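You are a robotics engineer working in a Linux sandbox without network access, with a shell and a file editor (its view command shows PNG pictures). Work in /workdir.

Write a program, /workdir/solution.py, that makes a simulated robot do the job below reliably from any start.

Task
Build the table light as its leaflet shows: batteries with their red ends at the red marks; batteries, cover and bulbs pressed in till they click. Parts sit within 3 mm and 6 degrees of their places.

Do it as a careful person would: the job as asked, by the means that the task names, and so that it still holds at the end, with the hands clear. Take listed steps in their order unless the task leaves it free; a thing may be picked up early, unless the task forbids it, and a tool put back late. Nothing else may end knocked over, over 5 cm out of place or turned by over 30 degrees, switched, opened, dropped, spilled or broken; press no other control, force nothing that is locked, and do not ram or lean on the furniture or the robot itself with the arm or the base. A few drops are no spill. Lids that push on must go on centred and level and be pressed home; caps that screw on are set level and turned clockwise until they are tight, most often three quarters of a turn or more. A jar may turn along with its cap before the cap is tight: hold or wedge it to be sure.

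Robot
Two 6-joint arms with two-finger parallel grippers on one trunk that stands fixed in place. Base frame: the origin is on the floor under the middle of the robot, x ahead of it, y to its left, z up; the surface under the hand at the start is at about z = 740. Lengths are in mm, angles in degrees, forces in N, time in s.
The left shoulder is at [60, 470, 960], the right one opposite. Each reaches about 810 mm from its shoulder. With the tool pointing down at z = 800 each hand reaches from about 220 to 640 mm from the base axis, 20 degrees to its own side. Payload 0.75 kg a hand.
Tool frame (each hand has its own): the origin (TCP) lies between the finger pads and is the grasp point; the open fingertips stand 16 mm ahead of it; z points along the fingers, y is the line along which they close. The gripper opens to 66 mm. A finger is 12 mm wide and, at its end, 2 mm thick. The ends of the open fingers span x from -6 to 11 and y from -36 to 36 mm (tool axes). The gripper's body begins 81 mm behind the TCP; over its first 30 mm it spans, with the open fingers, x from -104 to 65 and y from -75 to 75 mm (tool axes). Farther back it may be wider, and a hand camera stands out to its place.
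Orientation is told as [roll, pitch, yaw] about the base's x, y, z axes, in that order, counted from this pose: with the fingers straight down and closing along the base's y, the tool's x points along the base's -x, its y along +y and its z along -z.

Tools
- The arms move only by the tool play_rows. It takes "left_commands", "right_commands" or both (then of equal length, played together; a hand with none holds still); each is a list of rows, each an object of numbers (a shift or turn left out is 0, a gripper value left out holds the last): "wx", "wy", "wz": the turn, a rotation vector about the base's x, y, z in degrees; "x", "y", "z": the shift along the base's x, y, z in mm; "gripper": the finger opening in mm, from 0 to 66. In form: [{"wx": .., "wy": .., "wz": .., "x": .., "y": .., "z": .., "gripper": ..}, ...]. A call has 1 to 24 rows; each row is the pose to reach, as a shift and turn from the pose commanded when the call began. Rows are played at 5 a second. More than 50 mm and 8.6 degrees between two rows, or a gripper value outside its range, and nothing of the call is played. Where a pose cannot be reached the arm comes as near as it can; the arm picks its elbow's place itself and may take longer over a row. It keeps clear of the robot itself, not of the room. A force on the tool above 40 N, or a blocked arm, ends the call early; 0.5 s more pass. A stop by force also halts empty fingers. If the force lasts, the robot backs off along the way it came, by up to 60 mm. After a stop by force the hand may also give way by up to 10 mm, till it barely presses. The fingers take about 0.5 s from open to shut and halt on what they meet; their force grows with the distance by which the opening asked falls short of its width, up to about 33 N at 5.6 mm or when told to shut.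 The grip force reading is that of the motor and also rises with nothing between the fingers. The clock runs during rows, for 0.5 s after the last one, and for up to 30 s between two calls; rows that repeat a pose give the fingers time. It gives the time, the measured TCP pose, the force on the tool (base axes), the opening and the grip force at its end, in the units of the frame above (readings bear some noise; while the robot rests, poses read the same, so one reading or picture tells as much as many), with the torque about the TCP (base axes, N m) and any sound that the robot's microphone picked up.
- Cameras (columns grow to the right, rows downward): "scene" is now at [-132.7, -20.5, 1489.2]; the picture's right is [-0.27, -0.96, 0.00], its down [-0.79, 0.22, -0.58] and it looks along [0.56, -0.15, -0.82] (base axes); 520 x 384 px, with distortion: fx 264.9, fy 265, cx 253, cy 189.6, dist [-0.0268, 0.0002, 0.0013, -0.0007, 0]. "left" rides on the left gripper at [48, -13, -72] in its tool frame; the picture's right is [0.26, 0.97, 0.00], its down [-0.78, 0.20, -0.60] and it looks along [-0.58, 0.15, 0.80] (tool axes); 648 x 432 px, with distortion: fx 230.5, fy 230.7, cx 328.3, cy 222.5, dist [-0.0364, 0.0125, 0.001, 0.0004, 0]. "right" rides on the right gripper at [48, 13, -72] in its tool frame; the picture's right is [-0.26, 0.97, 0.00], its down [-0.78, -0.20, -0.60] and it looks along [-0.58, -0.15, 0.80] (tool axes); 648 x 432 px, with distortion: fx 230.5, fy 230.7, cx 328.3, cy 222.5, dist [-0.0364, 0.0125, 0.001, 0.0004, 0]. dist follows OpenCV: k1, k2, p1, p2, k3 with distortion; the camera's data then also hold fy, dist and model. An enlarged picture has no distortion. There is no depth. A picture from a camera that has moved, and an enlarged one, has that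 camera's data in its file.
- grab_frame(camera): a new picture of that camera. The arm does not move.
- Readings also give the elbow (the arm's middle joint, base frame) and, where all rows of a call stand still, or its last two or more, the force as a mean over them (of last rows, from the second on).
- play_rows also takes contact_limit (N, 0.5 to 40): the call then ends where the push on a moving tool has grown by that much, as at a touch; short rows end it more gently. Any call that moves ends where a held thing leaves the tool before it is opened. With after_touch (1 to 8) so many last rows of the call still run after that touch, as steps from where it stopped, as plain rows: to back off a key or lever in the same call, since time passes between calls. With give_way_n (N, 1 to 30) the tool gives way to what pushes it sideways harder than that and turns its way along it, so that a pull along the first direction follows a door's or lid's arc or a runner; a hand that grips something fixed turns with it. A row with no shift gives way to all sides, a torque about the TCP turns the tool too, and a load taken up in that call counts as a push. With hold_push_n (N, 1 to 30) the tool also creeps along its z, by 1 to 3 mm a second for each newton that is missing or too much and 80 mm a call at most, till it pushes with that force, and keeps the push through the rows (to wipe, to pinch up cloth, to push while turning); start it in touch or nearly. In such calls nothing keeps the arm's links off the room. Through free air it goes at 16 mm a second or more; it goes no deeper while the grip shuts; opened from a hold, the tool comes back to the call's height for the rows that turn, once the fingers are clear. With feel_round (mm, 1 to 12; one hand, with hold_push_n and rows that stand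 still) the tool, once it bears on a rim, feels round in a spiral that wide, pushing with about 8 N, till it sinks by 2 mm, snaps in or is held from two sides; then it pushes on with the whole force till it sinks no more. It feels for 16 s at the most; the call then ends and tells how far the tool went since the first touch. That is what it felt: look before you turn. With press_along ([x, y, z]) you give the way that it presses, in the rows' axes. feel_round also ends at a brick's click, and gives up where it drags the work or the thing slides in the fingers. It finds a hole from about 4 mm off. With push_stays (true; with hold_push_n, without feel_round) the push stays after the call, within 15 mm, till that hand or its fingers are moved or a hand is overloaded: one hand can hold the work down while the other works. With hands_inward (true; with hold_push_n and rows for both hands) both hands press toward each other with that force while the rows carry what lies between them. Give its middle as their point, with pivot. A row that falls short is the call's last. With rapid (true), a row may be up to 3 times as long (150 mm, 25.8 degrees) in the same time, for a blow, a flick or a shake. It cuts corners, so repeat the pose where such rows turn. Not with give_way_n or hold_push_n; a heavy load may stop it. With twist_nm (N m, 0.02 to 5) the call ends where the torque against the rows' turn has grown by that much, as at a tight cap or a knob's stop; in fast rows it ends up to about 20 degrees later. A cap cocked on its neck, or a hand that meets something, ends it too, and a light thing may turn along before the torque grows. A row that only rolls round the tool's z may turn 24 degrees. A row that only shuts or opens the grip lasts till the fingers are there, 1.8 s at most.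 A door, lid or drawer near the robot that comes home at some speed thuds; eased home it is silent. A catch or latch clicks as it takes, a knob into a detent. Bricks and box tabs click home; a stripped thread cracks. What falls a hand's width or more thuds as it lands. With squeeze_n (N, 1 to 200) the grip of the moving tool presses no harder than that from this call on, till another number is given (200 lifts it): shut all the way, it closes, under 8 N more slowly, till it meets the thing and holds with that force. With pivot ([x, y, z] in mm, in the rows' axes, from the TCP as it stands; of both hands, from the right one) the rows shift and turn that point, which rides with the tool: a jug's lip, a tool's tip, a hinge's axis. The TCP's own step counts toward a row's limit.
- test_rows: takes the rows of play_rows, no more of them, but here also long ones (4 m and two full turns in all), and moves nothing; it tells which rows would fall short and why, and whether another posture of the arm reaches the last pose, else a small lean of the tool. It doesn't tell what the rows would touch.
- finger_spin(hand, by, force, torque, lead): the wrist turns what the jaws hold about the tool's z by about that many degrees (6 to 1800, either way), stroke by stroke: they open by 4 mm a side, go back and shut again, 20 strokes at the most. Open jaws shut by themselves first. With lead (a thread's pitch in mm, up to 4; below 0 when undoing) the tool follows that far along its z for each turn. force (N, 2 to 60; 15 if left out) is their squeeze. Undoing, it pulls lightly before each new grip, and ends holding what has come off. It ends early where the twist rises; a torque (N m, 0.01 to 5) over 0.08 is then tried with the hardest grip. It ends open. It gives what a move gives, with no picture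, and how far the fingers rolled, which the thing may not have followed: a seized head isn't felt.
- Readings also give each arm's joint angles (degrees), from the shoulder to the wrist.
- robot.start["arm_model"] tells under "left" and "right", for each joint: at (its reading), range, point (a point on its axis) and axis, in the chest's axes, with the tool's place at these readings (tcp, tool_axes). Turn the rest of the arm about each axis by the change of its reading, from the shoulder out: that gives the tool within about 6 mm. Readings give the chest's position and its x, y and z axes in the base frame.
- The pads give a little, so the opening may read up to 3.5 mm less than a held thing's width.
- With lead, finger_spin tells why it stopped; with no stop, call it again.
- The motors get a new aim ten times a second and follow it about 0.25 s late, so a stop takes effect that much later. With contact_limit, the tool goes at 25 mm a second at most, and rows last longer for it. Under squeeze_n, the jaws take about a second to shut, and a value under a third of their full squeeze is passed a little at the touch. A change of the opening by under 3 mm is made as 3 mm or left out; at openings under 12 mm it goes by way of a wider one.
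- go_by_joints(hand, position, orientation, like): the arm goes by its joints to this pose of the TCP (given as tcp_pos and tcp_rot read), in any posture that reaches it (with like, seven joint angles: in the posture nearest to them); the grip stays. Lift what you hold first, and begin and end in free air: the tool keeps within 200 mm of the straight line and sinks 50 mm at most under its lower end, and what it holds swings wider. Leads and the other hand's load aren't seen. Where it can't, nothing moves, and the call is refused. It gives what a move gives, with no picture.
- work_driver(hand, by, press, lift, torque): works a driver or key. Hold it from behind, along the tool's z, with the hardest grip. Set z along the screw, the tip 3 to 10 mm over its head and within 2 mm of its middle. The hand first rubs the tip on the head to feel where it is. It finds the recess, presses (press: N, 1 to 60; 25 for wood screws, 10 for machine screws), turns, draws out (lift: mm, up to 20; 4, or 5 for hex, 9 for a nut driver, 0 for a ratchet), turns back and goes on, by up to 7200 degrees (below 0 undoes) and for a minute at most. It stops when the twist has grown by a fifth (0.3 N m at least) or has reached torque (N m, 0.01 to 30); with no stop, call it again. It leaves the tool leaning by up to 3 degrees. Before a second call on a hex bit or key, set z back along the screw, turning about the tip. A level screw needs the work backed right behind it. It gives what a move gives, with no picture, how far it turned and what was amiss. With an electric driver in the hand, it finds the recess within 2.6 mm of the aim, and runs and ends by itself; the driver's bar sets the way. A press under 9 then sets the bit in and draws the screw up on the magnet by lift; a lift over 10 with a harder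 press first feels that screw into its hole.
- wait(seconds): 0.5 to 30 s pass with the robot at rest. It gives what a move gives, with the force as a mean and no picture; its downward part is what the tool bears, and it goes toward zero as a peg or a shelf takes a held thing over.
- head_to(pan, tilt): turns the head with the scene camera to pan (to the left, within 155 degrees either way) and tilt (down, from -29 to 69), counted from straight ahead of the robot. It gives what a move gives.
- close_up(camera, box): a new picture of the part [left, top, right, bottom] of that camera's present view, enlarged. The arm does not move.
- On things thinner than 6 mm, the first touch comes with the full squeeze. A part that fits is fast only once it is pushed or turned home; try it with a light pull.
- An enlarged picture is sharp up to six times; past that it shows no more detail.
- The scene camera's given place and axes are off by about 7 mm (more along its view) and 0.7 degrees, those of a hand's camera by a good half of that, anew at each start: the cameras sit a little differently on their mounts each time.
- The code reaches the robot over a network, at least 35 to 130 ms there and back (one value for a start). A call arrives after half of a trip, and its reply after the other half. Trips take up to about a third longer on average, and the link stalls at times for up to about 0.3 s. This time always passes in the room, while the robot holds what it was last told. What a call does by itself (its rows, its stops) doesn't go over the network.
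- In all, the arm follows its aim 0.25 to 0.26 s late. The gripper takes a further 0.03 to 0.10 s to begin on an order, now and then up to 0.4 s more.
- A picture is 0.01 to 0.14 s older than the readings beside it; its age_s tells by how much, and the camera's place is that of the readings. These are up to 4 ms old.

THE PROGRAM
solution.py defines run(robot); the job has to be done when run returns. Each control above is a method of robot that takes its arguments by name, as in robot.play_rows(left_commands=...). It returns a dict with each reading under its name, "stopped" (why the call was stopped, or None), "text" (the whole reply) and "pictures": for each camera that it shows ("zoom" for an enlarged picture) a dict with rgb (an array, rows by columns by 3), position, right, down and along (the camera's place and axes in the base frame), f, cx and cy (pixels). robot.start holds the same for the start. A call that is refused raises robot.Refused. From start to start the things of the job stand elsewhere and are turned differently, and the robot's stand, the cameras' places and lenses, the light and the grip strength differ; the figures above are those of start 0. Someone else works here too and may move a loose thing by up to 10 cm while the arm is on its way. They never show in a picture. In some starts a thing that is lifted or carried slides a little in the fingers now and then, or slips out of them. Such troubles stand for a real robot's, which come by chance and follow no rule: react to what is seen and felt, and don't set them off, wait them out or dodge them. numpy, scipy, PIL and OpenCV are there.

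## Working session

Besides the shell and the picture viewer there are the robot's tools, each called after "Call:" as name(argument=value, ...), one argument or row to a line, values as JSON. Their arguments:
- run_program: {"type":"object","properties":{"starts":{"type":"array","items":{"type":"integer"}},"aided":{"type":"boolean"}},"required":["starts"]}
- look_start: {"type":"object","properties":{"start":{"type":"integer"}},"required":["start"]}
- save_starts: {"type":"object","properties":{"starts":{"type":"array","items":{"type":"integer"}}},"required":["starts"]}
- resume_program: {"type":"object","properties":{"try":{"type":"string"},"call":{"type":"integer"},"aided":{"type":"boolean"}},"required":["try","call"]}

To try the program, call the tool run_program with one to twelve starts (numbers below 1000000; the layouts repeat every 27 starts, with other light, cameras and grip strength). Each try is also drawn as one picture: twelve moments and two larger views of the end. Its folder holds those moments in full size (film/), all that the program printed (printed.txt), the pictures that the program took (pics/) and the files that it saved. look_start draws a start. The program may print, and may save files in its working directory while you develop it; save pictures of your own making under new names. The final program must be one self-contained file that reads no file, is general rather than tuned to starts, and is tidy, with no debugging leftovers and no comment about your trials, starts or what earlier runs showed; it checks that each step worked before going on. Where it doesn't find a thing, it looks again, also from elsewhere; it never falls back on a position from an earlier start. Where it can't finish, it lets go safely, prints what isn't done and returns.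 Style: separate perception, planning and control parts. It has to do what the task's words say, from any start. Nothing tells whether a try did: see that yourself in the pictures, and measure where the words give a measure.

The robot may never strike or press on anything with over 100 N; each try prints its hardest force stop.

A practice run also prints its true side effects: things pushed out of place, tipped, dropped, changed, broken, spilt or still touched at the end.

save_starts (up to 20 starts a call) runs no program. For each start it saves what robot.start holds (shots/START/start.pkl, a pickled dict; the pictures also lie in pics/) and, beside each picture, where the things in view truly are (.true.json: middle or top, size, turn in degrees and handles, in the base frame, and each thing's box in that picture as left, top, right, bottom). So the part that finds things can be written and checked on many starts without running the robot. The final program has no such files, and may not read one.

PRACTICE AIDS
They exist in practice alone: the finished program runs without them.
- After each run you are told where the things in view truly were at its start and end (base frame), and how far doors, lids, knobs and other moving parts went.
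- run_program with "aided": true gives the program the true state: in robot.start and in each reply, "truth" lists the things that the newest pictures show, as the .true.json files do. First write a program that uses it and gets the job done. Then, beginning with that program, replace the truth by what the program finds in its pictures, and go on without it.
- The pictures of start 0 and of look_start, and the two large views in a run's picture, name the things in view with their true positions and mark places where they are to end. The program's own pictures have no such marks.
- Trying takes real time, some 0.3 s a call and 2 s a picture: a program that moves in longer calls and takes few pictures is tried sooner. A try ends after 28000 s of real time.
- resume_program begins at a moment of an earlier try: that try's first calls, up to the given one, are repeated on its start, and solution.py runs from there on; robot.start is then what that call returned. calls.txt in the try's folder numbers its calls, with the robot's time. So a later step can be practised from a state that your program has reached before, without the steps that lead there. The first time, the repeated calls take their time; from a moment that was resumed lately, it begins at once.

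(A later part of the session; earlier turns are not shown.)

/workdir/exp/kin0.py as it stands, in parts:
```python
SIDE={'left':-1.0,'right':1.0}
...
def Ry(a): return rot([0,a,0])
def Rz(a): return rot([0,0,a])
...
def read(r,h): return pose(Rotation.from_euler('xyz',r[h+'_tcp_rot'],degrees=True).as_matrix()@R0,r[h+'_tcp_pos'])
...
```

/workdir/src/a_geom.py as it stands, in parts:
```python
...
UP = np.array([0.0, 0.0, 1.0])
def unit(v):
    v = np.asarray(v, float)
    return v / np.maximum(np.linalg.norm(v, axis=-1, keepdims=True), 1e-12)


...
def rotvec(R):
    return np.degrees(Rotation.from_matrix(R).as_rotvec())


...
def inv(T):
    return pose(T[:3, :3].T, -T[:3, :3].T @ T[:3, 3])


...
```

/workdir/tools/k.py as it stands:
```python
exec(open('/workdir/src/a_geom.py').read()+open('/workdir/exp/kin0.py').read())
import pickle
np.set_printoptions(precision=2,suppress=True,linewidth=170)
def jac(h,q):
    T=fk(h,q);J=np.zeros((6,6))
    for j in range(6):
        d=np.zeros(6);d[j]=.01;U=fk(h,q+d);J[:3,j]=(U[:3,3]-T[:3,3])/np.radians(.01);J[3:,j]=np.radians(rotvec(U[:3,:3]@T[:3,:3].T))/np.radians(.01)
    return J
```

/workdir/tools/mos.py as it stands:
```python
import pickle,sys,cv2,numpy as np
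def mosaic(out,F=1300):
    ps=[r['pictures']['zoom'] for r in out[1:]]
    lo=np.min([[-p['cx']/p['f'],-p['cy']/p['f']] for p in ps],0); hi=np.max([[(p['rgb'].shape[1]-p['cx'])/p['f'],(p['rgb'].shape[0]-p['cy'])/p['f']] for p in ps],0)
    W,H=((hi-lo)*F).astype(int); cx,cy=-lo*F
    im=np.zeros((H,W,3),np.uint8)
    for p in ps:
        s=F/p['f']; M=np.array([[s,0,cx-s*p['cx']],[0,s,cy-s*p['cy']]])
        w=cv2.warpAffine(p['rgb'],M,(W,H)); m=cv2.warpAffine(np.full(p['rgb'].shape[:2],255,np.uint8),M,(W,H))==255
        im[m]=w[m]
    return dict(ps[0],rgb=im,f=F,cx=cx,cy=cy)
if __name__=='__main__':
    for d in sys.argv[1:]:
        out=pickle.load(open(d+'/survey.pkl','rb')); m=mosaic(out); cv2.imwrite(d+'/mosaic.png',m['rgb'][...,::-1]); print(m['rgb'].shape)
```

```bash
cd /workdir; cat > /tmp/cal2.py <<'E'
exec(open('/workdir/tools/dev.py').read())
out=pickle.load(open('/tmp/cal.pkl','rb'))
def chain(h,q):
    s=SIDE[h]; S=np.array([60,-470*s,960.]); A=Rz(s*q[0]); e=S+A@Ry(q[1])@[59.55,0,300]; B=A@Ry(q[1]+q[2]); w=e+300*B[:,2]; B2=B@Rz(s*q[3]); C=B2@Ry(q[4])@Rz(s*q[5])
    P=np.array([S,S,e,w,w,w]); X=np.array([s*UP,A[:,1],A[:,1],s*B[:,2],B2[:,1],s*C[:,2]])
    ms=[(1,.8,(S+e)/2),(2,.7,(e+w)/2),(4,.75,w+C@[-10,0,75]),]
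    tau=np.zeros(6)
    for j in range(6):
        for k,m,c in ms:
            if k>=j or (k==4 and j==5): tau[j]+=np.cross(c-P[j],[0,0,-9.81*m])@X[j]/1000
    return P,X,tau,C
def rows(h,l,use):
    P,X,tau,C=chain(h,l['q']); c=l['C0'][:3,3]
    tw=lambda p,x:np.r_[np.radians(1)*np.cross(x,c-p),x]
    J=np.array([tw(p,x) for p,x in zip(P,X)]).T; F={}
    F['off']=J,2.; F['mnt']=np.block([[C,np.zeros((3,3))],[np.zeros((3,3)),C]]),np.array([3,3,3,.4,.4,.4]); F['wor']=np.eye(6)[:,:3],1.
    F['tray']=np.eye(6)[:,[0,1,5]]*l['tray'],np.array([1,1,.3])
    F['flex']=J*tau,np.array([1,.3,.5,3,3,10]); F['back']=J*np.tanh(tau/np.array([1,.2,.2,.05,.05,.02])),1.; F['dir']=J*np.clip(l['d']*3,-1,1),.5
    F['gain']=J*(l['q']-[40,20,80,0,40,0])/57,1.; F['sin']=np.c_[J*np.sin(np.radians(l['q'])),J*np.cos(np.radians(l['q']))],1.
    F['sin2']=np.c_[J*np.sin(2*np.radians(l['q'])),J*np.cos(2*np.radians(l['q']))],.5
    F['len']=np.array([np.r_[unit(P[2]-P[1]),0,0,0],np.r_[X[3],0,0,0],np.r_[X[2],0,0,0]]).T,2.
    F['tool']=np.array([tw(l['T'][:3,3],x) for x in C.T]).T,2.
    F['rw']=np.array([tw(l['T'][:3,3],x) for x in np.eye(3)]).T,2.
    return np.hstack([F[k][0] for k in use]),np.concatenate([np.ones(F[k][0].shape[1])*F[k][1] for k in use]),[(k,F[k][0].shape[1]) for k in use]
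def test(use,show=False):
    tot=[]
    for (s,h),L in out.items():
        A=[rows(h,l,use) for l in L]; sg=A[0][1]; names=A[0][2]; A=[a[0] for a in A]
        Y=[np.r_[l['C'][:3,3]-l['C0'][:3,3],rotvec(l['C'][:3,:3]@l['C0'][:3,:3].T)] for l in L]
        W=[np.linalg.inv(np.linalg.inv(l['info'])+np.diag([.8,.8,.8,.25,.25,.25])**2) for l in L]
        wt=np.ones(len(L))
        for it in range(3):
            H=np.diag(1/sg**2)+sum(k*a.T@w@a for a,w,k in zip(A,W,wt)); g=sum(k*a.T@w@y for a,w,y,k in zip(A,W,Y,wt))
            R=np.array([y-a@np.linalg.solve(H-k*a.T@w@a,g-k*a.T@w@y) for a,w,y,k in zip(A,W,Y,wt)]); m=np.array([r@w@r for r,w in zip(R,W)]); wt=1/(1+m/(5*np.median(m)))
        tot.append([np.median(np.linalg.norm(R[:,:3],axis=1)),np.median(np.linalg.norm(R[:,3:],axis=1))])
        if show:
            x=np.linalg.solve(H,g); i=0; print(s,h)
            for k,n in names: print('   ',k,x[i:i+n]); i+=n
    print(use,np.array(tot).T.round(2).tolist())
b=['off','mnt','wor','tray']
if __name__=='__main__':
  test(b)
  for e in (['flex'],['back'],['dir'],['gain'],['sin'],['len'],['tool'],['rw'],['flex','back'],['flex','back','dir'],['flex','back','sin'],['flex','back','gain'],['flex','back','sin','sin2','len','tool','rw','dir','gain']): test(b+e)
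E
python3 /tmp/cal2.py
```

```text
['off', 'mnt', 'wor', 'tray'] [[1.15, 0.72, 1.12, 0.7, 1.24, 1.04], [0.25, 0.16, 0.32, 0.15, 0.28, 0.23]]
['off', 'mnt', 'wor', 'tray', 'flex'] [[1.14, 0.68, 1.07, 0.7, 1.1, 1.04], [0.25, 0.17, 0.28, 0.17, 0.25, 0.23]]
['off', 'mnt', 'wor', 'tray', 'back'] [[1.15, 0.72, 1.14, 0.72, 1.31, 1.02], [0.26, 0.17, 0.32, 0.15, 0.26, 0.23]]
['off', 'mnt', 'wor', 'tray', 'dir'] [[1.26, 0.74, 1.18, 0.74, 1.15, 1.03], [0.26, 0.17, 0.28, 0.14, 0.29, 0.24]]
['off', 'mnt', 'wor', 'tray', 'gain'] [[1.11, 0.69, 1.19, 0.7, 1.11, 1.01], [0.26, 0.16, 0.28, 0.14, 0.28, 0.24]]
['off', 'mnt', 'wor', 'tray', 'sin'] [[1.16, 0.72, 1.13, 0.74, 1.11, 1.01], [0.25, 0.17, 0.29, 0.14, 0.26, 0.24]]
['off', 'mnt', 'wor', 'tray', 'len'] [[1.3, 0.68, 1.12, 0.71, 1.18, 0.97], [0.22, 0.15, 0.26, 0.14, 0.27, 0.24]]
['off', 'mnt', 'wor', 'tray', 'tool'] [[1.14, 0.72, 1.12, 0.71, 1.22, 1.05], [0.25, 0.16, 0.32, 0.15, 0.28, 0.23]]
['off', 'mnt', 'wor', 'tray', 'rw'] [[1.14, 0.74, 0.87, 0.67, 1.12, 0.72], [0.19, 0.15, 0.17, 0.14, 0.24, 0.14]]
['off', 'mnt', 'wor', 'tray', 'flex', 'back'] [[1.15, 0.68, 1.08, 0.7, 1.1, 1.03], [0.25, 0.17, 0.29, 0.16, 0.25, 0.23]]
['off', 'mnt', 'wor', 'tray', 'flex', 'back', 'dir'] [[1.27, 0.74, 1.14, 0.7, 1.21, 1.1], [0.27, 0.18, 0.29, 0.16, 0.27, 0.24]]
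['off', 'mnt', 'wor', 'tray', 'flex', 'back', 'sin'] [[1.24, 0.65, 1.07, 0.74, 1.19, 1.04], [0.25, 0.19, 0.29, 0.15, 0.26, 0.25]]
['off', 'mnt', 'wor', 'tray', 'flex', 'back', 'gain'] [[1.15, 0.71, 1.02, 0.71, 1.11, 1.01], [0.27, 0.2, 0.28, 0.13, 0.25, 0.24]]
['off', 'mnt', 'wor', 'tray', 'flex', 'back', 'sin', 'sin2', 'len', 'tool', 'rw', 'dir', 'gain'] [[1.16, 0.72, 0.93, 0.67, 1.25, 0.65], [0.25, 0.16, 0.16, 0.14, 0.19, 0.17]]
```

```bash
cd /workdir; ls; wc -l src/*.py exp/*.py tools/*.py; ls runs
```

```text
exp
pics
runs
shots
solution.py
src
start0
tools
v
   34 src/a_geom.py
  144 src/b_shapes.py
   76 src/c_things.py
  193 src/d_track.py
   37 exp/cal.py
   11 exp/dog.py
   29 exp/kin0.py
   33 exp/mv0.py
   18 exp/survey.py
   48 exp/tour.py
   20 tools/dev.py
   38 tools/geofit.py
    8 tools/k.py
   45 tools/mock0.py
   10 tools/mont.py
   14 tools/mos.py
   15 tools/tr.py
  773 total
003_start0
004_start0
005_start0
005_start1
005_start2
005_start3
006_start1
006_start6
006_start9
007_start1
007_start6
007_start9
008_start3
```

```bash
cd /workdir; cat src/a_geom.py src/b_shapes.py src/c_things.py
```

```text
import numpy as np
import cv2
from scipy.spatial import ConvexHull
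from scipy.spatial.transform import Rotation

UP = np.array([0.0, 0.0, 1.0])


def unit(v):
    v = np.asarray(v, float)
    return v / np.maximum(np.linalg.norm(v, axis=-1, keepdims=True), 1e-12)


def rot(vec):
    """Rotation matrix of a rotation vector in degrees."""
    return cv2.Rodrigues(np.radians(np.asarray(vec, float)))[0]


def rotvec(R):
    return np.degrees(Rotation.from_matrix(R).as_rotvec())


def pose(R=np.eye(3), p=(0, 0, 0)):
    T = np.eye(4)
    T[:3, :3], T[:3, 3] = R, p
    return T


def inv(T):
    return pose(T[:3, :3].T, -T[:3, :3].T @ T[:3, 3])


def apply(T, pts):
    return np.asarray(pts, float) @ T[:3, :3].T + T[:3, 3]


# ======================================================================================
# Shapes: what the things look like (edges to match) and what room they take (solids)
# ======================================================================================

# How the log colour changes on stepping over an edge into a thing. ANY has no set way.
ANY = (0.0, 0.0, 0.0)
DARK = (-0.33, -0.33, -0.33)
BRASS = (0.7, 0.7, -1.4)
TINT = {"red": (1.0, -0.8, -0.2), "yellow": (0.5, 0.5, -1.0), "green": (-1.0, 1.0, 0.0),
        "purple": (0.1, -1.0, 0.9), "blue": (-0.8, 0.0, 0.8)}


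class Solid:
    """A convex body: its corners and the planes (n . x + d <= 0) that bound it."""

    def __init__(self, corners):
        hull = ConvexHull(corners)
        self.corners = np.asarray(corners, float)[hull.vertices]
        self.planes = np.unique(hull.equations.round(5), axis=0)

    @classmethod
    def box(cls, xs, ys, zs):
        return cls([(x, y, z) for x in xs for y in ys for z in zs])

    @classmethod
    def turned(cls, profile):
        turn = np.linspace(0, 2 * np.pi, 16, endpoint=False)
        return cls([(r * np.cos(a), r * np.sin(a), z) for z, r in profile for a in turn])

    def hides(self, points, eye, swell):
        """Whether the body, swollen by so many mm, lies between each point and the eye."""
        start = points @ self.planes[:, :3].T + self.planes[:, 3] - swell
        rate = (eye - points) @ self.planes[:, :3].T
        cross = -start / np.where(np.abs(rate) < 1e-9, 1e-9, rate)
        enter = np.where(rate <= -1e-9, cross, 0.0).max(axis=1)
        leave = np.where(rate > -1e-9, cross, 1.0).min(axis=1)
        return np.maximum(enter, 0.0) < np.minimum(leave, 1.0)


def line_edges(a, b, outward, tint, step):
    """Edge samples as rows: point, tangent, outward direction, tint."""
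    a, b = np.array(a, float), np.array(b, float)
    n = max(2, int(np.linalg.norm(b - a) / step))
    share = (np.arange(n)[:, None] + 0.5) / n
    return np.c_[a + share * (b - a), np.tile(np.r_[unit(b - a), outward, tint], (n, 1))]


def circle_edges(centre, radius, tint, n):
    turn = (np.arange(n) + 0.5) * 2 * np.pi / n
    out = np.c_[np.cos(turn), np.sin(turn), np.zeros(n)]
    return np.c_[np.array(centre) + radius * out, np.cross(UP, out), out, np.tile(tint, (n, 1))]


def outline_edges(xs, ys, z, tint, step):
    (x0, x1), (y0, y1) = xs, ys
    sides = [((x0, y0), (x1, y0), (0, -1)), ((x0, y1), (x1, y1), (0, 1)),
             ((x0, y0), (x0, y1), (-1, 0)), ((x1, y0), (x1, y1), (1, 0))]
    return np.vstack([line_edges((*a, z), (*b, z), (*o, 0), tint, step) for a, b, o in sides])


def box_silhouette(bounds, eye, tint, step, foot=True):
    """The edges of a box that part a face turned to the eye from one turned away."""
    rows = [np.zeros((0, 12))]
    for i, j, k in ((0, 1, 2), (0, 2, 1), (1, 2, 0)):
        for si, sj in ((0, 0), (0, 1), (1, 0), (1, 1)):
            seen_i = (eye[i] - bounds[i][si]) * (2 * si - 1) > 0
            seen_j = (eye[j] - bounds[j][sj]) * (2 * sj - 1) > 0
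            if seen_i != seen_j and (foot or (j, sj) != (2, 0)):
                a, b, out = np.zeros((3, 3))
                a[i], a[j], a[k] = bounds[i][si], bounds[j][sj], bounds[k][0]
                b[i], b[j], b[k] = a[i], a[j], bounds[k][1]
                out[i], out[j] = 2 * si - 1, 2 * sj - 1
                rows.append(line_edges(a, b, out, tint, step))
    return np.vstack(rows)


def own_edges(rows, eye, solids, tints):
    """Drops the samples that a thing hides itself, and those with their own tint behind them."""
    for solid in solids:
        rows = rows[~solid.hides(rows[:, :3], eye, -0.15)]
    for solid, tint in zip(solids, tints):
        if any(tint):
            beyond = rows[:, :3] + 0.4 * rows[:, 6:9]
            behind = solid.hides(beyond + 60 * unit(beyond - eye), eye, 0.0)
            rows = rows[~(behind & np.all(rows[:, 9:] == tint, axis=1))]
    return rows


class Blocks:
    """A thing of boxes with marks on them. A box is (xs, ys, zs, tint, step, foot)."""

    def __init__(self, boxes, marks=()):
        self.boxes = boxes
        self.marks = np.vstack([np.zeros((0, 12)), *marks])
        self.solids = [Solid.box(*box[:3]) for box in boxes]

    def edges(self, eye):
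        rows = np.vstack([box_silhouette(box[:3], eye, *box[3:]) for box in self.boxes])
        return np.vstack([own_edges(rows, eye, self.solids, [box[3] for box in self.boxes]),
                          own_edges(self.marks, eye, self.solids, [])])


class Turned:
    """A thing that is round about its z: pieces (profile of (z, radius), tint), and rings
    (z, radius, tint, way) where the colour changes; way points from the tint to the rest,
    as (radial, axial)."""

    def __init__(self, pieces, rings=(), step=1.5):
        self.pieces, self.rings, self.step = pieces, rings, step
        self.solids = [Solid.turned(profile) for profile, _ in pieces]
        self.tints = [tint for _, tint in pieces]
        self.length = max(z for profile, _ in pieces for z, _ in profile)
        self.radius = max(r for profile, _ in pieces for _, r in profile)

    def edges(self, eye):
        off, rows = max(np.hypot(eye[0], eye[1]), 1e-6), []
        for profile, tint in self.pieces:
            outline = [(profile[0][0], 0.0), *profile, (profile[-1][0], 0.0)]
            normals = [unit([z1 - z0, r0 - r1]) for (z0, r0), (z1, r1) in zip(outline, outline[1:])]
            for i, (z, r) in enumerate(profile):
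                ring = self._ring(z, r, tint, unit(normals[i] + normals[i + 1]))
                ahead = off * ring[:, 0] / r - r
                seen = [n[0] * ahead + n[1] * (eye[2] - z) > 0 for n in normals[i:i + 2]]
                rows.append(ring[seen[0] != seen[1]])
            for (z0, r0), (z1, r1), n in zip(profile, profile[1:], normals[1:]):
                cos = (r0 - n[1] / n[0] * (eye[2] - z0)) / off
                if abs(cos) < 0.97 and z1 - z0 > 1.6:
                    for sin in np.array([-1, 1]) * np.sqrt(1 - cos * cos):
                        rows.append(line_edges((r0 * cos, r0 * sin, z0), (r1 * cos, r1 * sin, z1),
                                               (cos * n[0], sin * n[0], n[1]), tint, self.step))
        turned_eye = np.array([off, 0.0, eye[2]])
        marks = np.vstack([np.zeros((0, 12))] + [self._ring(*ring) for ring in self.rings])
        rows = np.vstack([own_edges(np.vstack(rows), turned_eye, self.solids, self.tints),
                          own_edges(marks, turned_eye, self.solids, [])])
        spin = np.array([[eye[0], eye[1], 0], [-eye[1], eye[0], 0], [0, 0, off]]) / off
        rows[:, :9] = (rows[:, :9].reshape(-1, 3) @ spin).reshape(-1, 9)
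        return rows

    def _ring(self, z, r, tint, way):
        rows = circle_edges((0, 0, z), r, tint, max(8, int(2 * np.pi * r / self.step)))
        rows[:, 6:9] = way[0] * rows[:, 6:9] + way[1] * UP
        return rows


# ======================================================================================
# The kit, as measured on the things themselves (mm, each in its own frame)
# ======================================================================================

TABLE_Z = 740.0
MAT_TOP = 8.0
MAT_TINT = (-0.9, -0.1, 1.0)
WOOD_TINT = (0.9, 0.1, -1.0)

BOARD_TOP = 30.0
HOLES = [np.array([50.0 * i, 28.0, BOARD_TOP]) for i in range(-2, 3)]
HOLDER_Y = -27.0
BAYS = [np.array([x, HOLDER_Y, 39.7]) for x in (-28.45, 28.45)]
RED_MARKS = [np.array([x, HOLDER_Y, 42.0]) for x in (-1.5, 55.4)]
PEG = 18.0
PIN = 8.0
STEM_LENGTHS = (60.0, 80.0, 100.0)
DISH_BELOW_TOP = 15.0
RACK_HOLES = [np.array([x, y, 27.0]) for x, y in
              ((-115, -72), (-115, 0), (-115, 72), (-50, -36), (-50, 36))]


def base_shape():
    across = (HOLDER_Y - 10.95, HOLDER_Y + 10.95)
    boxes = [((-125, 125), (-55, 55), (0, BOARD_TOP), ANY, 6, False),
             ((-57.3, 57.3), across, (BOARD_TOP, 32.6), DARK, 2.5, True)]
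    boxes += [(xs, across, (BOARD_TOP, 39.5), DARK, 2.5, True)
              for xs in ((-57.3, -42), (-15.2, 15.2), (42, 57.3))]
    marks = [circle_edges(hole, 9.2, BRASS, 24) for hole in HOLES]
    marks += [circle_edges(hole - 0.1 * UP, 6.3, DARK, 24) for hole in HOLES]
    marks += [outline_edges((x - 1.5, x + 1.5), (y - 7.1, y + 7.1), z, TINT["red"], 2)
              for x, y, z in RED_MARKS]
    return Blocks(boxes, marks)


def tray_shape():
    """The mat that carries the two racks and the battery cradles."""
    boxes = [((-170, 170), (-125, 125), (0, MAT_TOP), MAT_TINT, 8, False),
             ((-140, -25), (-105, 105), (MAT_TOP, 27), WOOD_TINT, 6, True),
             ((15, 45), (-105, 105), (MAT_TOP, 17), WOOD_TINT, 6, True)]
    marks = [circle_edges(hole, 6.6, DARK, 16) for hole in RACK_HOLES]
    marks += [circle_edges((30, 44 * i, 17), 3.6, DARK, 10) for i in range(-2, 3)]
    shape = Blocks(boxes, marks)
    shape.solids += [Solid.box((88, 112), (y - 2.5, y + 2.5), (MAT_TOP, 19))
                     for y in (-66, -34, 34, 66)]
    return shape


def stem_shape(length):
    top = length
    return Turned([([(0, 4.3), (1.8, 5.8), (PEG, 5.8)], BRASS),
                   ([(PEG, 7.4), (top - 18, 7.4)], BRASS),
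                   ([(top - 18, 19.5), (top - 15, 19.5)], ANY),
                   ([(top - 15, 15.4), (top - 10.8, 15.4), (top - 7.9, 12.95)], DARK),
                   ([(top - 7.9, 7.0), (top, 7.0)], DARK)],
                  [(top - 0.1, 3.7, DARK, (1, 0))], step=1.8)


def shade_shape(colour):
    return Turned([([(0, 18.75), (40, 18.75)], TINT[colour])], [(40, 15.9, ANY, (-1, 0))], step=2.2)


BASE = base_shape()
TRAY = tray_shape()
MAT = Blocks([((-170, 170), (-125, 125), (0, MAT_TOP), MAT_TINT, 8, False)])
COVER = Blocks([((-60, 60), (-13.5, 13.5), (0, 22), DARK, 2.5, True)])
STEMS = {length: stem_shape(length) for length in STEM_LENGTHS}
SHADES = {colour: shade_shape(colour) for colour in TINT}
BULB = Turned([([(0, 1.8), (1.4, 3.0), (PIN, 3.0)], ANY),
               ([(PIN, 6.2), (17, 6.2)], DARK),
               ([(17, 5.7), (21, 7.2), (27, 7.4), (33, 5.4), (37.5, 2.6), (38.8, 0.8)], ANY)],
              step=1.0)
BATTERY = Turned([([(0, 7.1), (36, 7.1)], TINT["blue"]), ([(36, 7.1), (49.8, 7.1)], TINT["red"])],
                 [(36, 7.1, (0.8, 0.0, -0.8), (0, -1))], step=1.5)
```

```bash
cd /workdir; cat src/d_track.py exp/kin0.py exp/mv0.py exp/dog.py
```

```text
# ======================================================================================
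# Perception, part 1: matching the edges of known shapes to pictures
# ======================================================================================

BLACK_LEVEL = 14.0


class View:
    """An undistorted picture, the pose T of its camera, and what is known to block its sight."""

    def __init__(self, rgb, f, centre, T, blinds=()):
        self.rgb, self.f, self.centre, self.T = rgb, f, np.array(centre, float), T
        self.size = np.array(rgb.shape[1::-1])
        self.blinds = list(blinds)
        self.smooth = cv2.GaussianBlur(rgb.astype(np.float32), (0, 0), 0.7)

    @property
    def eye(self):
        return self.T[:3, 3]

    def project(self, points):
        local = (np.asarray(points, float) - self.eye) @ self.T[:3, :3]
        return self.f * local[..., :2] / np.maximum(local[..., 2:], 1.0) + self.centre

    def depth(self, points):
        return (np.asarray(points, float) - self.eye) @ self.T[:3, 2]

    def ray(self, pixels):
        xy = (np.asarray(pixels, float) - self.centre) / self.f
        return np.concatenate([xy, np.ones_like(xy[..., :1])], axis=-1) @ self.T[:3, :3].T

    def at_height(self, pixels, z):
        ray = self.ray(pixels)
        return self.eye + ray * (z - self.eye[2]) / np.minimum(ray[..., 2:], -1e-3)

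    def shows(self, points, border=3):
        """Whether each point lies in the picture and behind none of the blinds."""
        points = np.atleast_2d(points)
        pixels = self.project(points)
        seen = np.all((pixels > border) & (pixels < self.size - 1 - border), axis=1)
        seen &= self.depth(points) > 15
        local = (points - self.eye) @ self.T[:3, :3]
        for solid in self.blinds:
            seen &= ~solid.hides(local, np.zeros(3), 0.0)
        return seen


def hidden(points, eye, things, swell=0.4):
    """Whether any of the things stands between each point and the eye."""
    out = np.zeros(len(points), bool)
    if len(points):
        way = unit(points - eye)
        for thing in things:
            back = inv(thing.T)
            to_it = thing.centre - eye
            near = np.linalg.norm(np.cross(way, to_it), axis=1) < thing.reach + 1
            if near.any():
                local, local_eye = apply(back, points[near]), apply(back, eye)
                for solid in thing.shape.solids:
                    out[near] |= solid.hides(local, local_eye, swell)
    return out


def visible_edges(view, shape, T, others=()):
    """The edge samples of a shape at pose T that the view should show, in the base frame."""
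    rows = shape.edges(apply(inv(T), view.eye))
    rows[:, :9] = (rows[:, :9].reshape(-1, 3) @ T[:3, :3].T).reshape(-1, 9)
    rows[:, :3] += T[:3, 3]
    rows = rows[view.shows(rows[:, :3])] if len(rows) else rows
    return rows[~hidden(rows[:, :3], view.eye, others, -0.2)]


def edge_pixels(view, rows):
    """Each sample's pixel, and its normal in the picture, pointing into the thing."""
    pixels = view.project(rows[:, :3])
    along = unit(view.project(rows[:, :3] + 0.1 * rows[:, 3:6]) - pixels)
    normal = np.c_[-along[:, 1], along[:, 0]]
    out = view.project(rows[:, :3] + 0.1 * rows[:, 6:9]) - pixels
    return pixels, normal * np.where((normal * out).sum(axis=1, keepdims=True) > 0, -1, 1)


def edge_strength(change, tints):
    """How well changes of log colour (samples x places x 3) agree with the samples' tints."""
    grey = change.mean(axis=-1, keepdims=True)
    size = np.sqrt(0.5 * grey[..., 0] ** 2 + 2.0 * ((change - grey) ** 2).sum(axis=-1))
    signed = np.einsum("nkc,nc->nk", change, tints.astype(np.float32))
    return np.where(tints.any(axis=1)[:, None], signed, size)


def sample(image, pixels):
    pixels = pixels.astype(np.float32)
    return cv2.remap(image, pixels[..., 0], pixels[..., 1], cv2.INTER_LINEAR,
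                     borderMode=cv2.BORDER_REPLICATE)


def find_edges(view, rows, span):
    """Seeks each sample's edge within span pixels along its normal.
    Gives the pixels, the normals, the offsets found and their weights (0 for none)."""
    pixels, normal = edge_pixels(view, rows)
    steps = np.arange(-int(span) - 3, int(span) + 4, dtype=np.float32)
    line = pixels[:, None] + steps[None, :, None] * normal[:, None]
    aside = 1.2 * np.c_[-normal[:, 1], normal[:, 0]][:, None]
    colour = sum(sample(view.smooth, line + k * aside) for k in (-1, 0, 1)) / 3
    change = colour[:, 2:] - colour[:, :-2]
    level = cv2.blur(colour, (5, 1), borderType=cv2.BORDER_REPLICATE)[:, 1:-1] + BLACK_LEVEL
    strength = np.maximum(edge_strength(change / level, rows[:, 9:]), 0.0)
    here = strength[:, 2:-2]
    peak = (here >= strength[:, 1:-3]) & (here > strength[:, 3:-1]) & (here > 0.04)
    merit = peak * here / (here + 0.15)
    best = (merit * np.exp(-0.5 * (steps[3:-3] / (0.9 * span)) ** 2)).argmax(axis=1)
    each, around = np.arange(len(rows)), np.arange(-2, 3)
    near = change[each[:, None], best[:, None] + 2 + around]
    mass = np.maximum(np.einsum("nkc,nc->nk", near, near[:, 2]), 0.0) ** 3 + 1e-6
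    return pixels, normal, steps[3:-3][best] + mass @ around / mass.sum(axis=1), merit[each, best]


def twist_pose(twist, centre):
    """The rigid motion that shifts by twist[:3] (mm) and turns by twist[3:] (deg) about centre."""
    R = rot(twist[3:])
    return pose(R, centre + twist[:3] - R @ centre)


class Fit:
    """The outcome of an alignment: the motion found, how sure it is, and how well it fits."""

    def __init__(self, motion, info, share, count):
        self.motion, self.info, self.share, self.count = motion, info, share, count


def align(edges_at, centre, prior, spans=(8, 5, 3, 2), start=None):
    """Finds the rigid motion of some shapes that lays their edges on those in the pictures.
    edges_at(motion) lists (view, samples); prior is the information on the twist about centre."""
    twist = np.zeros(6) if start is None else np.array(start, float)
    info, share, count = np.zeros((6, 6)), 0.0, 0
    for span in spans:
        motion = twist_pose(twist, centre)
        terms = [edge_terms(view, rows, span, centre + twist[:3])
                 for view, rows in edges_at(motion) if len(rows)]
        if not terms:
            break
        J, offset, merit = (np.concatenate(part) for part in zip(*terms))
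        step = np.zeros(6)
        for width in (span, 0.6 * span, 0.4 * span, 0.35 * span):
            weight = 0.5 * merit / (1 + ((offset - J @ step) / width) ** 2) ** 2
            weight /= max(1.0, span / 3) ** 2
            info = J.T @ (weight[:, None] * J)
            step = np.linalg.solve(info + prior, J.T @ (weight * offset) - prior @ twist)
        twist = np.r_[twist[:3] + step[:3], rotvec(rot(step[3:]) @ rot(twist[3:]))]
        count = len(offset)
        share = float(np.mean((merit > 0) & (np.abs(offset - J @ step) < 1.3)))
    return Fit(twist_pose(twist, centre), info, share, count)


def edge_terms(view, rows, span, centre):
    """How each sample's offset depends on a twist about centre; the offsets; their weights."""
    pixels, normal, offset, merit = find_edges(view, rows, span)
    slope = np.c_[normal, -((pixels - view.centre) * normal).sum(axis=1) / view.f]
    slope = slope @ view.T[:3, :3].T * (view.f / view.depth(rows[:, :3]))[:, None]
    return np.c_[slope, np.radians(np.cross(rows[:, :3] - centre, slope))], offset, merit


class Slider:
    """Scores edge samples at many shifts over a shrunken part of a picture."""

    def __init__(self, view, shrink, box=None):
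        lo, hi = (np.zeros(2), view.size) if box is None else box
        self.lo = np.clip(lo, 0, view.size - 8).astype(int)
        hi = np.clip(hi, self.lo + 8, view.size).astype(int)
        part = np.log(view.smooth[self.lo[1]:hi[1], self.lo[0]:hi[0]] + BLACK_LEVEL)
        part = cv2.GaussianBlur(part, (0, 0), 0.9 * shrink)
        self.view, self.shrink = view, shrink
        self.dx = cv2.Sobel(part, cv2.CV_32F, 1, 0, scale=shrink * 0.375)
        self.dy = cv2.Sobel(part, cv2.CV_32F, 0, 1, scale=shrink * 0.375)

    def best(self, rows, radius, most=150):
        """The best score (about 0 to 1) within radius pixels, and the shift that gives it."""
        if len(rows) < 12:
            return 0.0, np.zeros(2)
        rows = rows[::1 + len(rows) // most]
        pixels, normal = edge_pixels(self.view, rows)
        k = int(np.ceil(radius / self.shrink))
        shifts = np.mgrid[-k:k + 1, -k:k + 1].reshape(2, -1).T * self.shrink
        shifts = shifts[np.linalg.norm(shifts, axis=1) <= radius + 0.5 * self.shrink]
        places = pixels[:, None] + shifts - self.lo
        dx, dy = sample(self.dx, places), sample(self.dy, places)
        nx, ny = normal.astype(np.float32).T[:, :, None, None]
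        across = edge_strength(dx * nx + dy * ny, rows[:, 9:])
        along = np.abs(edge_strength(dy * nx - dx * ny, rows[:, 9:]))
        strength = np.maximum(across - along, 0.0)
        score = (strength / (strength + 0.12)).mean(axis=0)
        return float(score.max()), shifts[score.argmax()]
SIDE={'left':-1.0,'right':1.0}
R0=np.diag([-1.,1,-1])
def Ry(a): return rot([0,a,0])
def Rz(a): return rot([0,0,a])
def fk(h,q):
    s=SIDE[h]; S=np.array([60,-470*s,960.])
    A=Rz(s*q[0]); e=S+A@Ry(q[1])@[59.55,0,300]; B=A@Ry(q[1]+q[2]); w=e+300*B[:,2]
    C=B@Rz(s*q[3])@Ry(q[4])@Rz(s*q[5])
    return pose(C,w+199.7*C[:,2])
def ik(h,T,near):
    s=SIDE[h]; S=np.array([60,-470*s,960.]); w=T[:3,3]-199.7*T[:3,2]-S
    az=np.degrees(np.arctan2(w[1],w[0])); r=np.hypot(w[0],w[1]); d=np.linalg.norm(w); L=np.hypot(59.55,300); off=np.degrees(np.arctan2(59.55,300))
    bend=np.degrees(np.arccos((d*d-L*L-9e4)/(600*L))); a=np.degrees(np.arctan2(r,w[2])-np.arccos((d*d+L*L-9e4)/(2*d*L)))
    q1=a-off;q2=bend+off
    M=(Rz(az)@Ry(q1+q2)).T@T[:3,:3]
    b=np.degrees(np.arccos(np.clip(M[2,2],-1,1))); a=np.degrees(np.arctan2(M[1,2],M[0,2])); c=np.degrees(np.arctan2(M[2,1],-M[2,0]))
    wr=lambda x:(x+180)%360-180
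    c=[np.array([s*az,q1,q2,s*a,b,s*c]),np.array([s*az,q1,q2,s*wr(a+180),-b,s*wr(c+180)])]
    return min(c,key=lambda q:np.abs(q-near).sum())
def rpy(T): return Rotation.from_matrix(T[:3,:3]@R0).as_euler('xyz',degrees=True).tolist()
def jq(r,h): return np.delete(np.array(r[h+'_joint angles']),2)
def read(r,h): return pose(Rotation.from_euler('xyz',r[h+'_tcp_rot'],degrees=True).as_matrix()@R0,r[h+'_tcp_pos'])
def row(T0,T):
    w=rotvec(T[:3,:3]@T0[:3,:3].T); d=T[:3,3]-T0[:3,3]
    return dict(zip(['x','y','z','wx','wy','wz'],map(float,[*d,*w])))
def proj(p,X):
    d=np.asarray(X,float)-p['position']; z=d@p['along']; x=d@p['right']/z; y=d@p['down']/z
    k=p.get('dist',np.zeros(5)); r2=x*x+y*y; g=1+k[0]*r2+k[1]*r2*r2
    return np.stack([p['f']*(x*g+2*k[2]*x*y+k[3]*(r2+2*x*x))+p['cx'],p.get('fy',p['f'])*(y*g+k[2]*(r2+2*y*y)+2*k[3]*x*y)+p['cy']],-1)
import pickle,time
LO=np.array([-175,-104,2,-175,-105,-175.]);HI=np.array([175,70,178,175,126,175.])
class Arm:
    def __init__(s,robot,h,log): s.robot=robot;s.h=h;s.log=log;s.q=None
    def sync(s,q):
        T=fk(s.h,q); s.r=s.robot.go_by_joints(hand=s.h,position=T[:3,3].tolist(),orientation=rpy(T),like=np.insert(np.array(q,float),2,0).tolist()); s.q=np.array(q,float)
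    def go(s,q,mm=45,deg=8,hold=0,grip=None,**kw):
        q=np.array(q,float); n=1
        while True:
            qs=[s.q+(q-s.q)*i/n for i in range(n+1)]; Ts=[fk(s.h,x) for x in qs]
            if all(np.linalg.norm(a[:3,3]-b[:3,3])<mm and np.linalg.norm(rotvec(a[:3,:3]@b[:3,:3].T))<deg for a,b in zip(Ts,Ts[1:])) and np.abs(q-s.q).max()/n<deg*1.5: break
            n+=1
        Ts+=[Ts[-1]]*hold
        for i in range(0,len(Ts)-1,24):
            rows=[row(Ts[i],T) for T in Ts[i+1:i+25]]
            if grip is not None:
                for x in rows:x['gripper']=grip
            s.r=s.robot.play_rows(**{s.h+'_commands':rows},**kw)
            if s.r['stopped']: print('STOP',s.h,s.r['stopped'])
        s.log.append(dict(kind='move',h=s.h,q0=s.q.copy(),q=q.copy(),n=n,r=s.r)); s.q=q
        return s.r
def lowest(T): return apply(T,[[0,0,16],[0,36,16],[0,-36,16]]+[[x,y,-81] for x in(-104,65) for y in(-75,75)])[:,2].min()
PARK=[-50,-25,110,0,95,0]
def survey(robot):
    r=robot.head_to(pan=0,tilt=52)
    r=robot.grab_frame(camera='scene'); p=r['pictures']['scene']; out=[r]
    for x0,x1,ys in [(170,420,(520,-560)),(420,780,(540,-620))]:
        uv=proj(p,[[x,y,750] for x in (x0,x1) for y in ys]); u0,u1=uv[:,0].min(),uv[:,0].max(); v=(uv[:,1].min()+uv[:,1].max())/2
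        n=int(np.ceil((u1-u0)/96))
        for u in np.linspace(u0+52,u1-52,n):
            out.append(robot.close_up(camera='scene',box=[int(u-52),int(v-38),int(u-52)+104,int(v-38)+77]))
    pickle.dump(out,open('survey.pkl','wb'))
    return out

_run=run
def run(robot):
    import signal,threading,os,sys
    def boom(*a): raise TimeoutError('watchdog')
    try: signal.signal(signal.SIGALRM,boom); signal.alarm(LIMIT)
    except Exception as e: print('no alarm',e)
    def die(): print('watchdog kill'); sys.stdout.flush(); os._exit(3)
    t=threading.Timer(LIMIT+30,die); t.daemon=True; t.start()
    try: _run(robot)
    finally: t.cancel(); signal.alarm(0)
```

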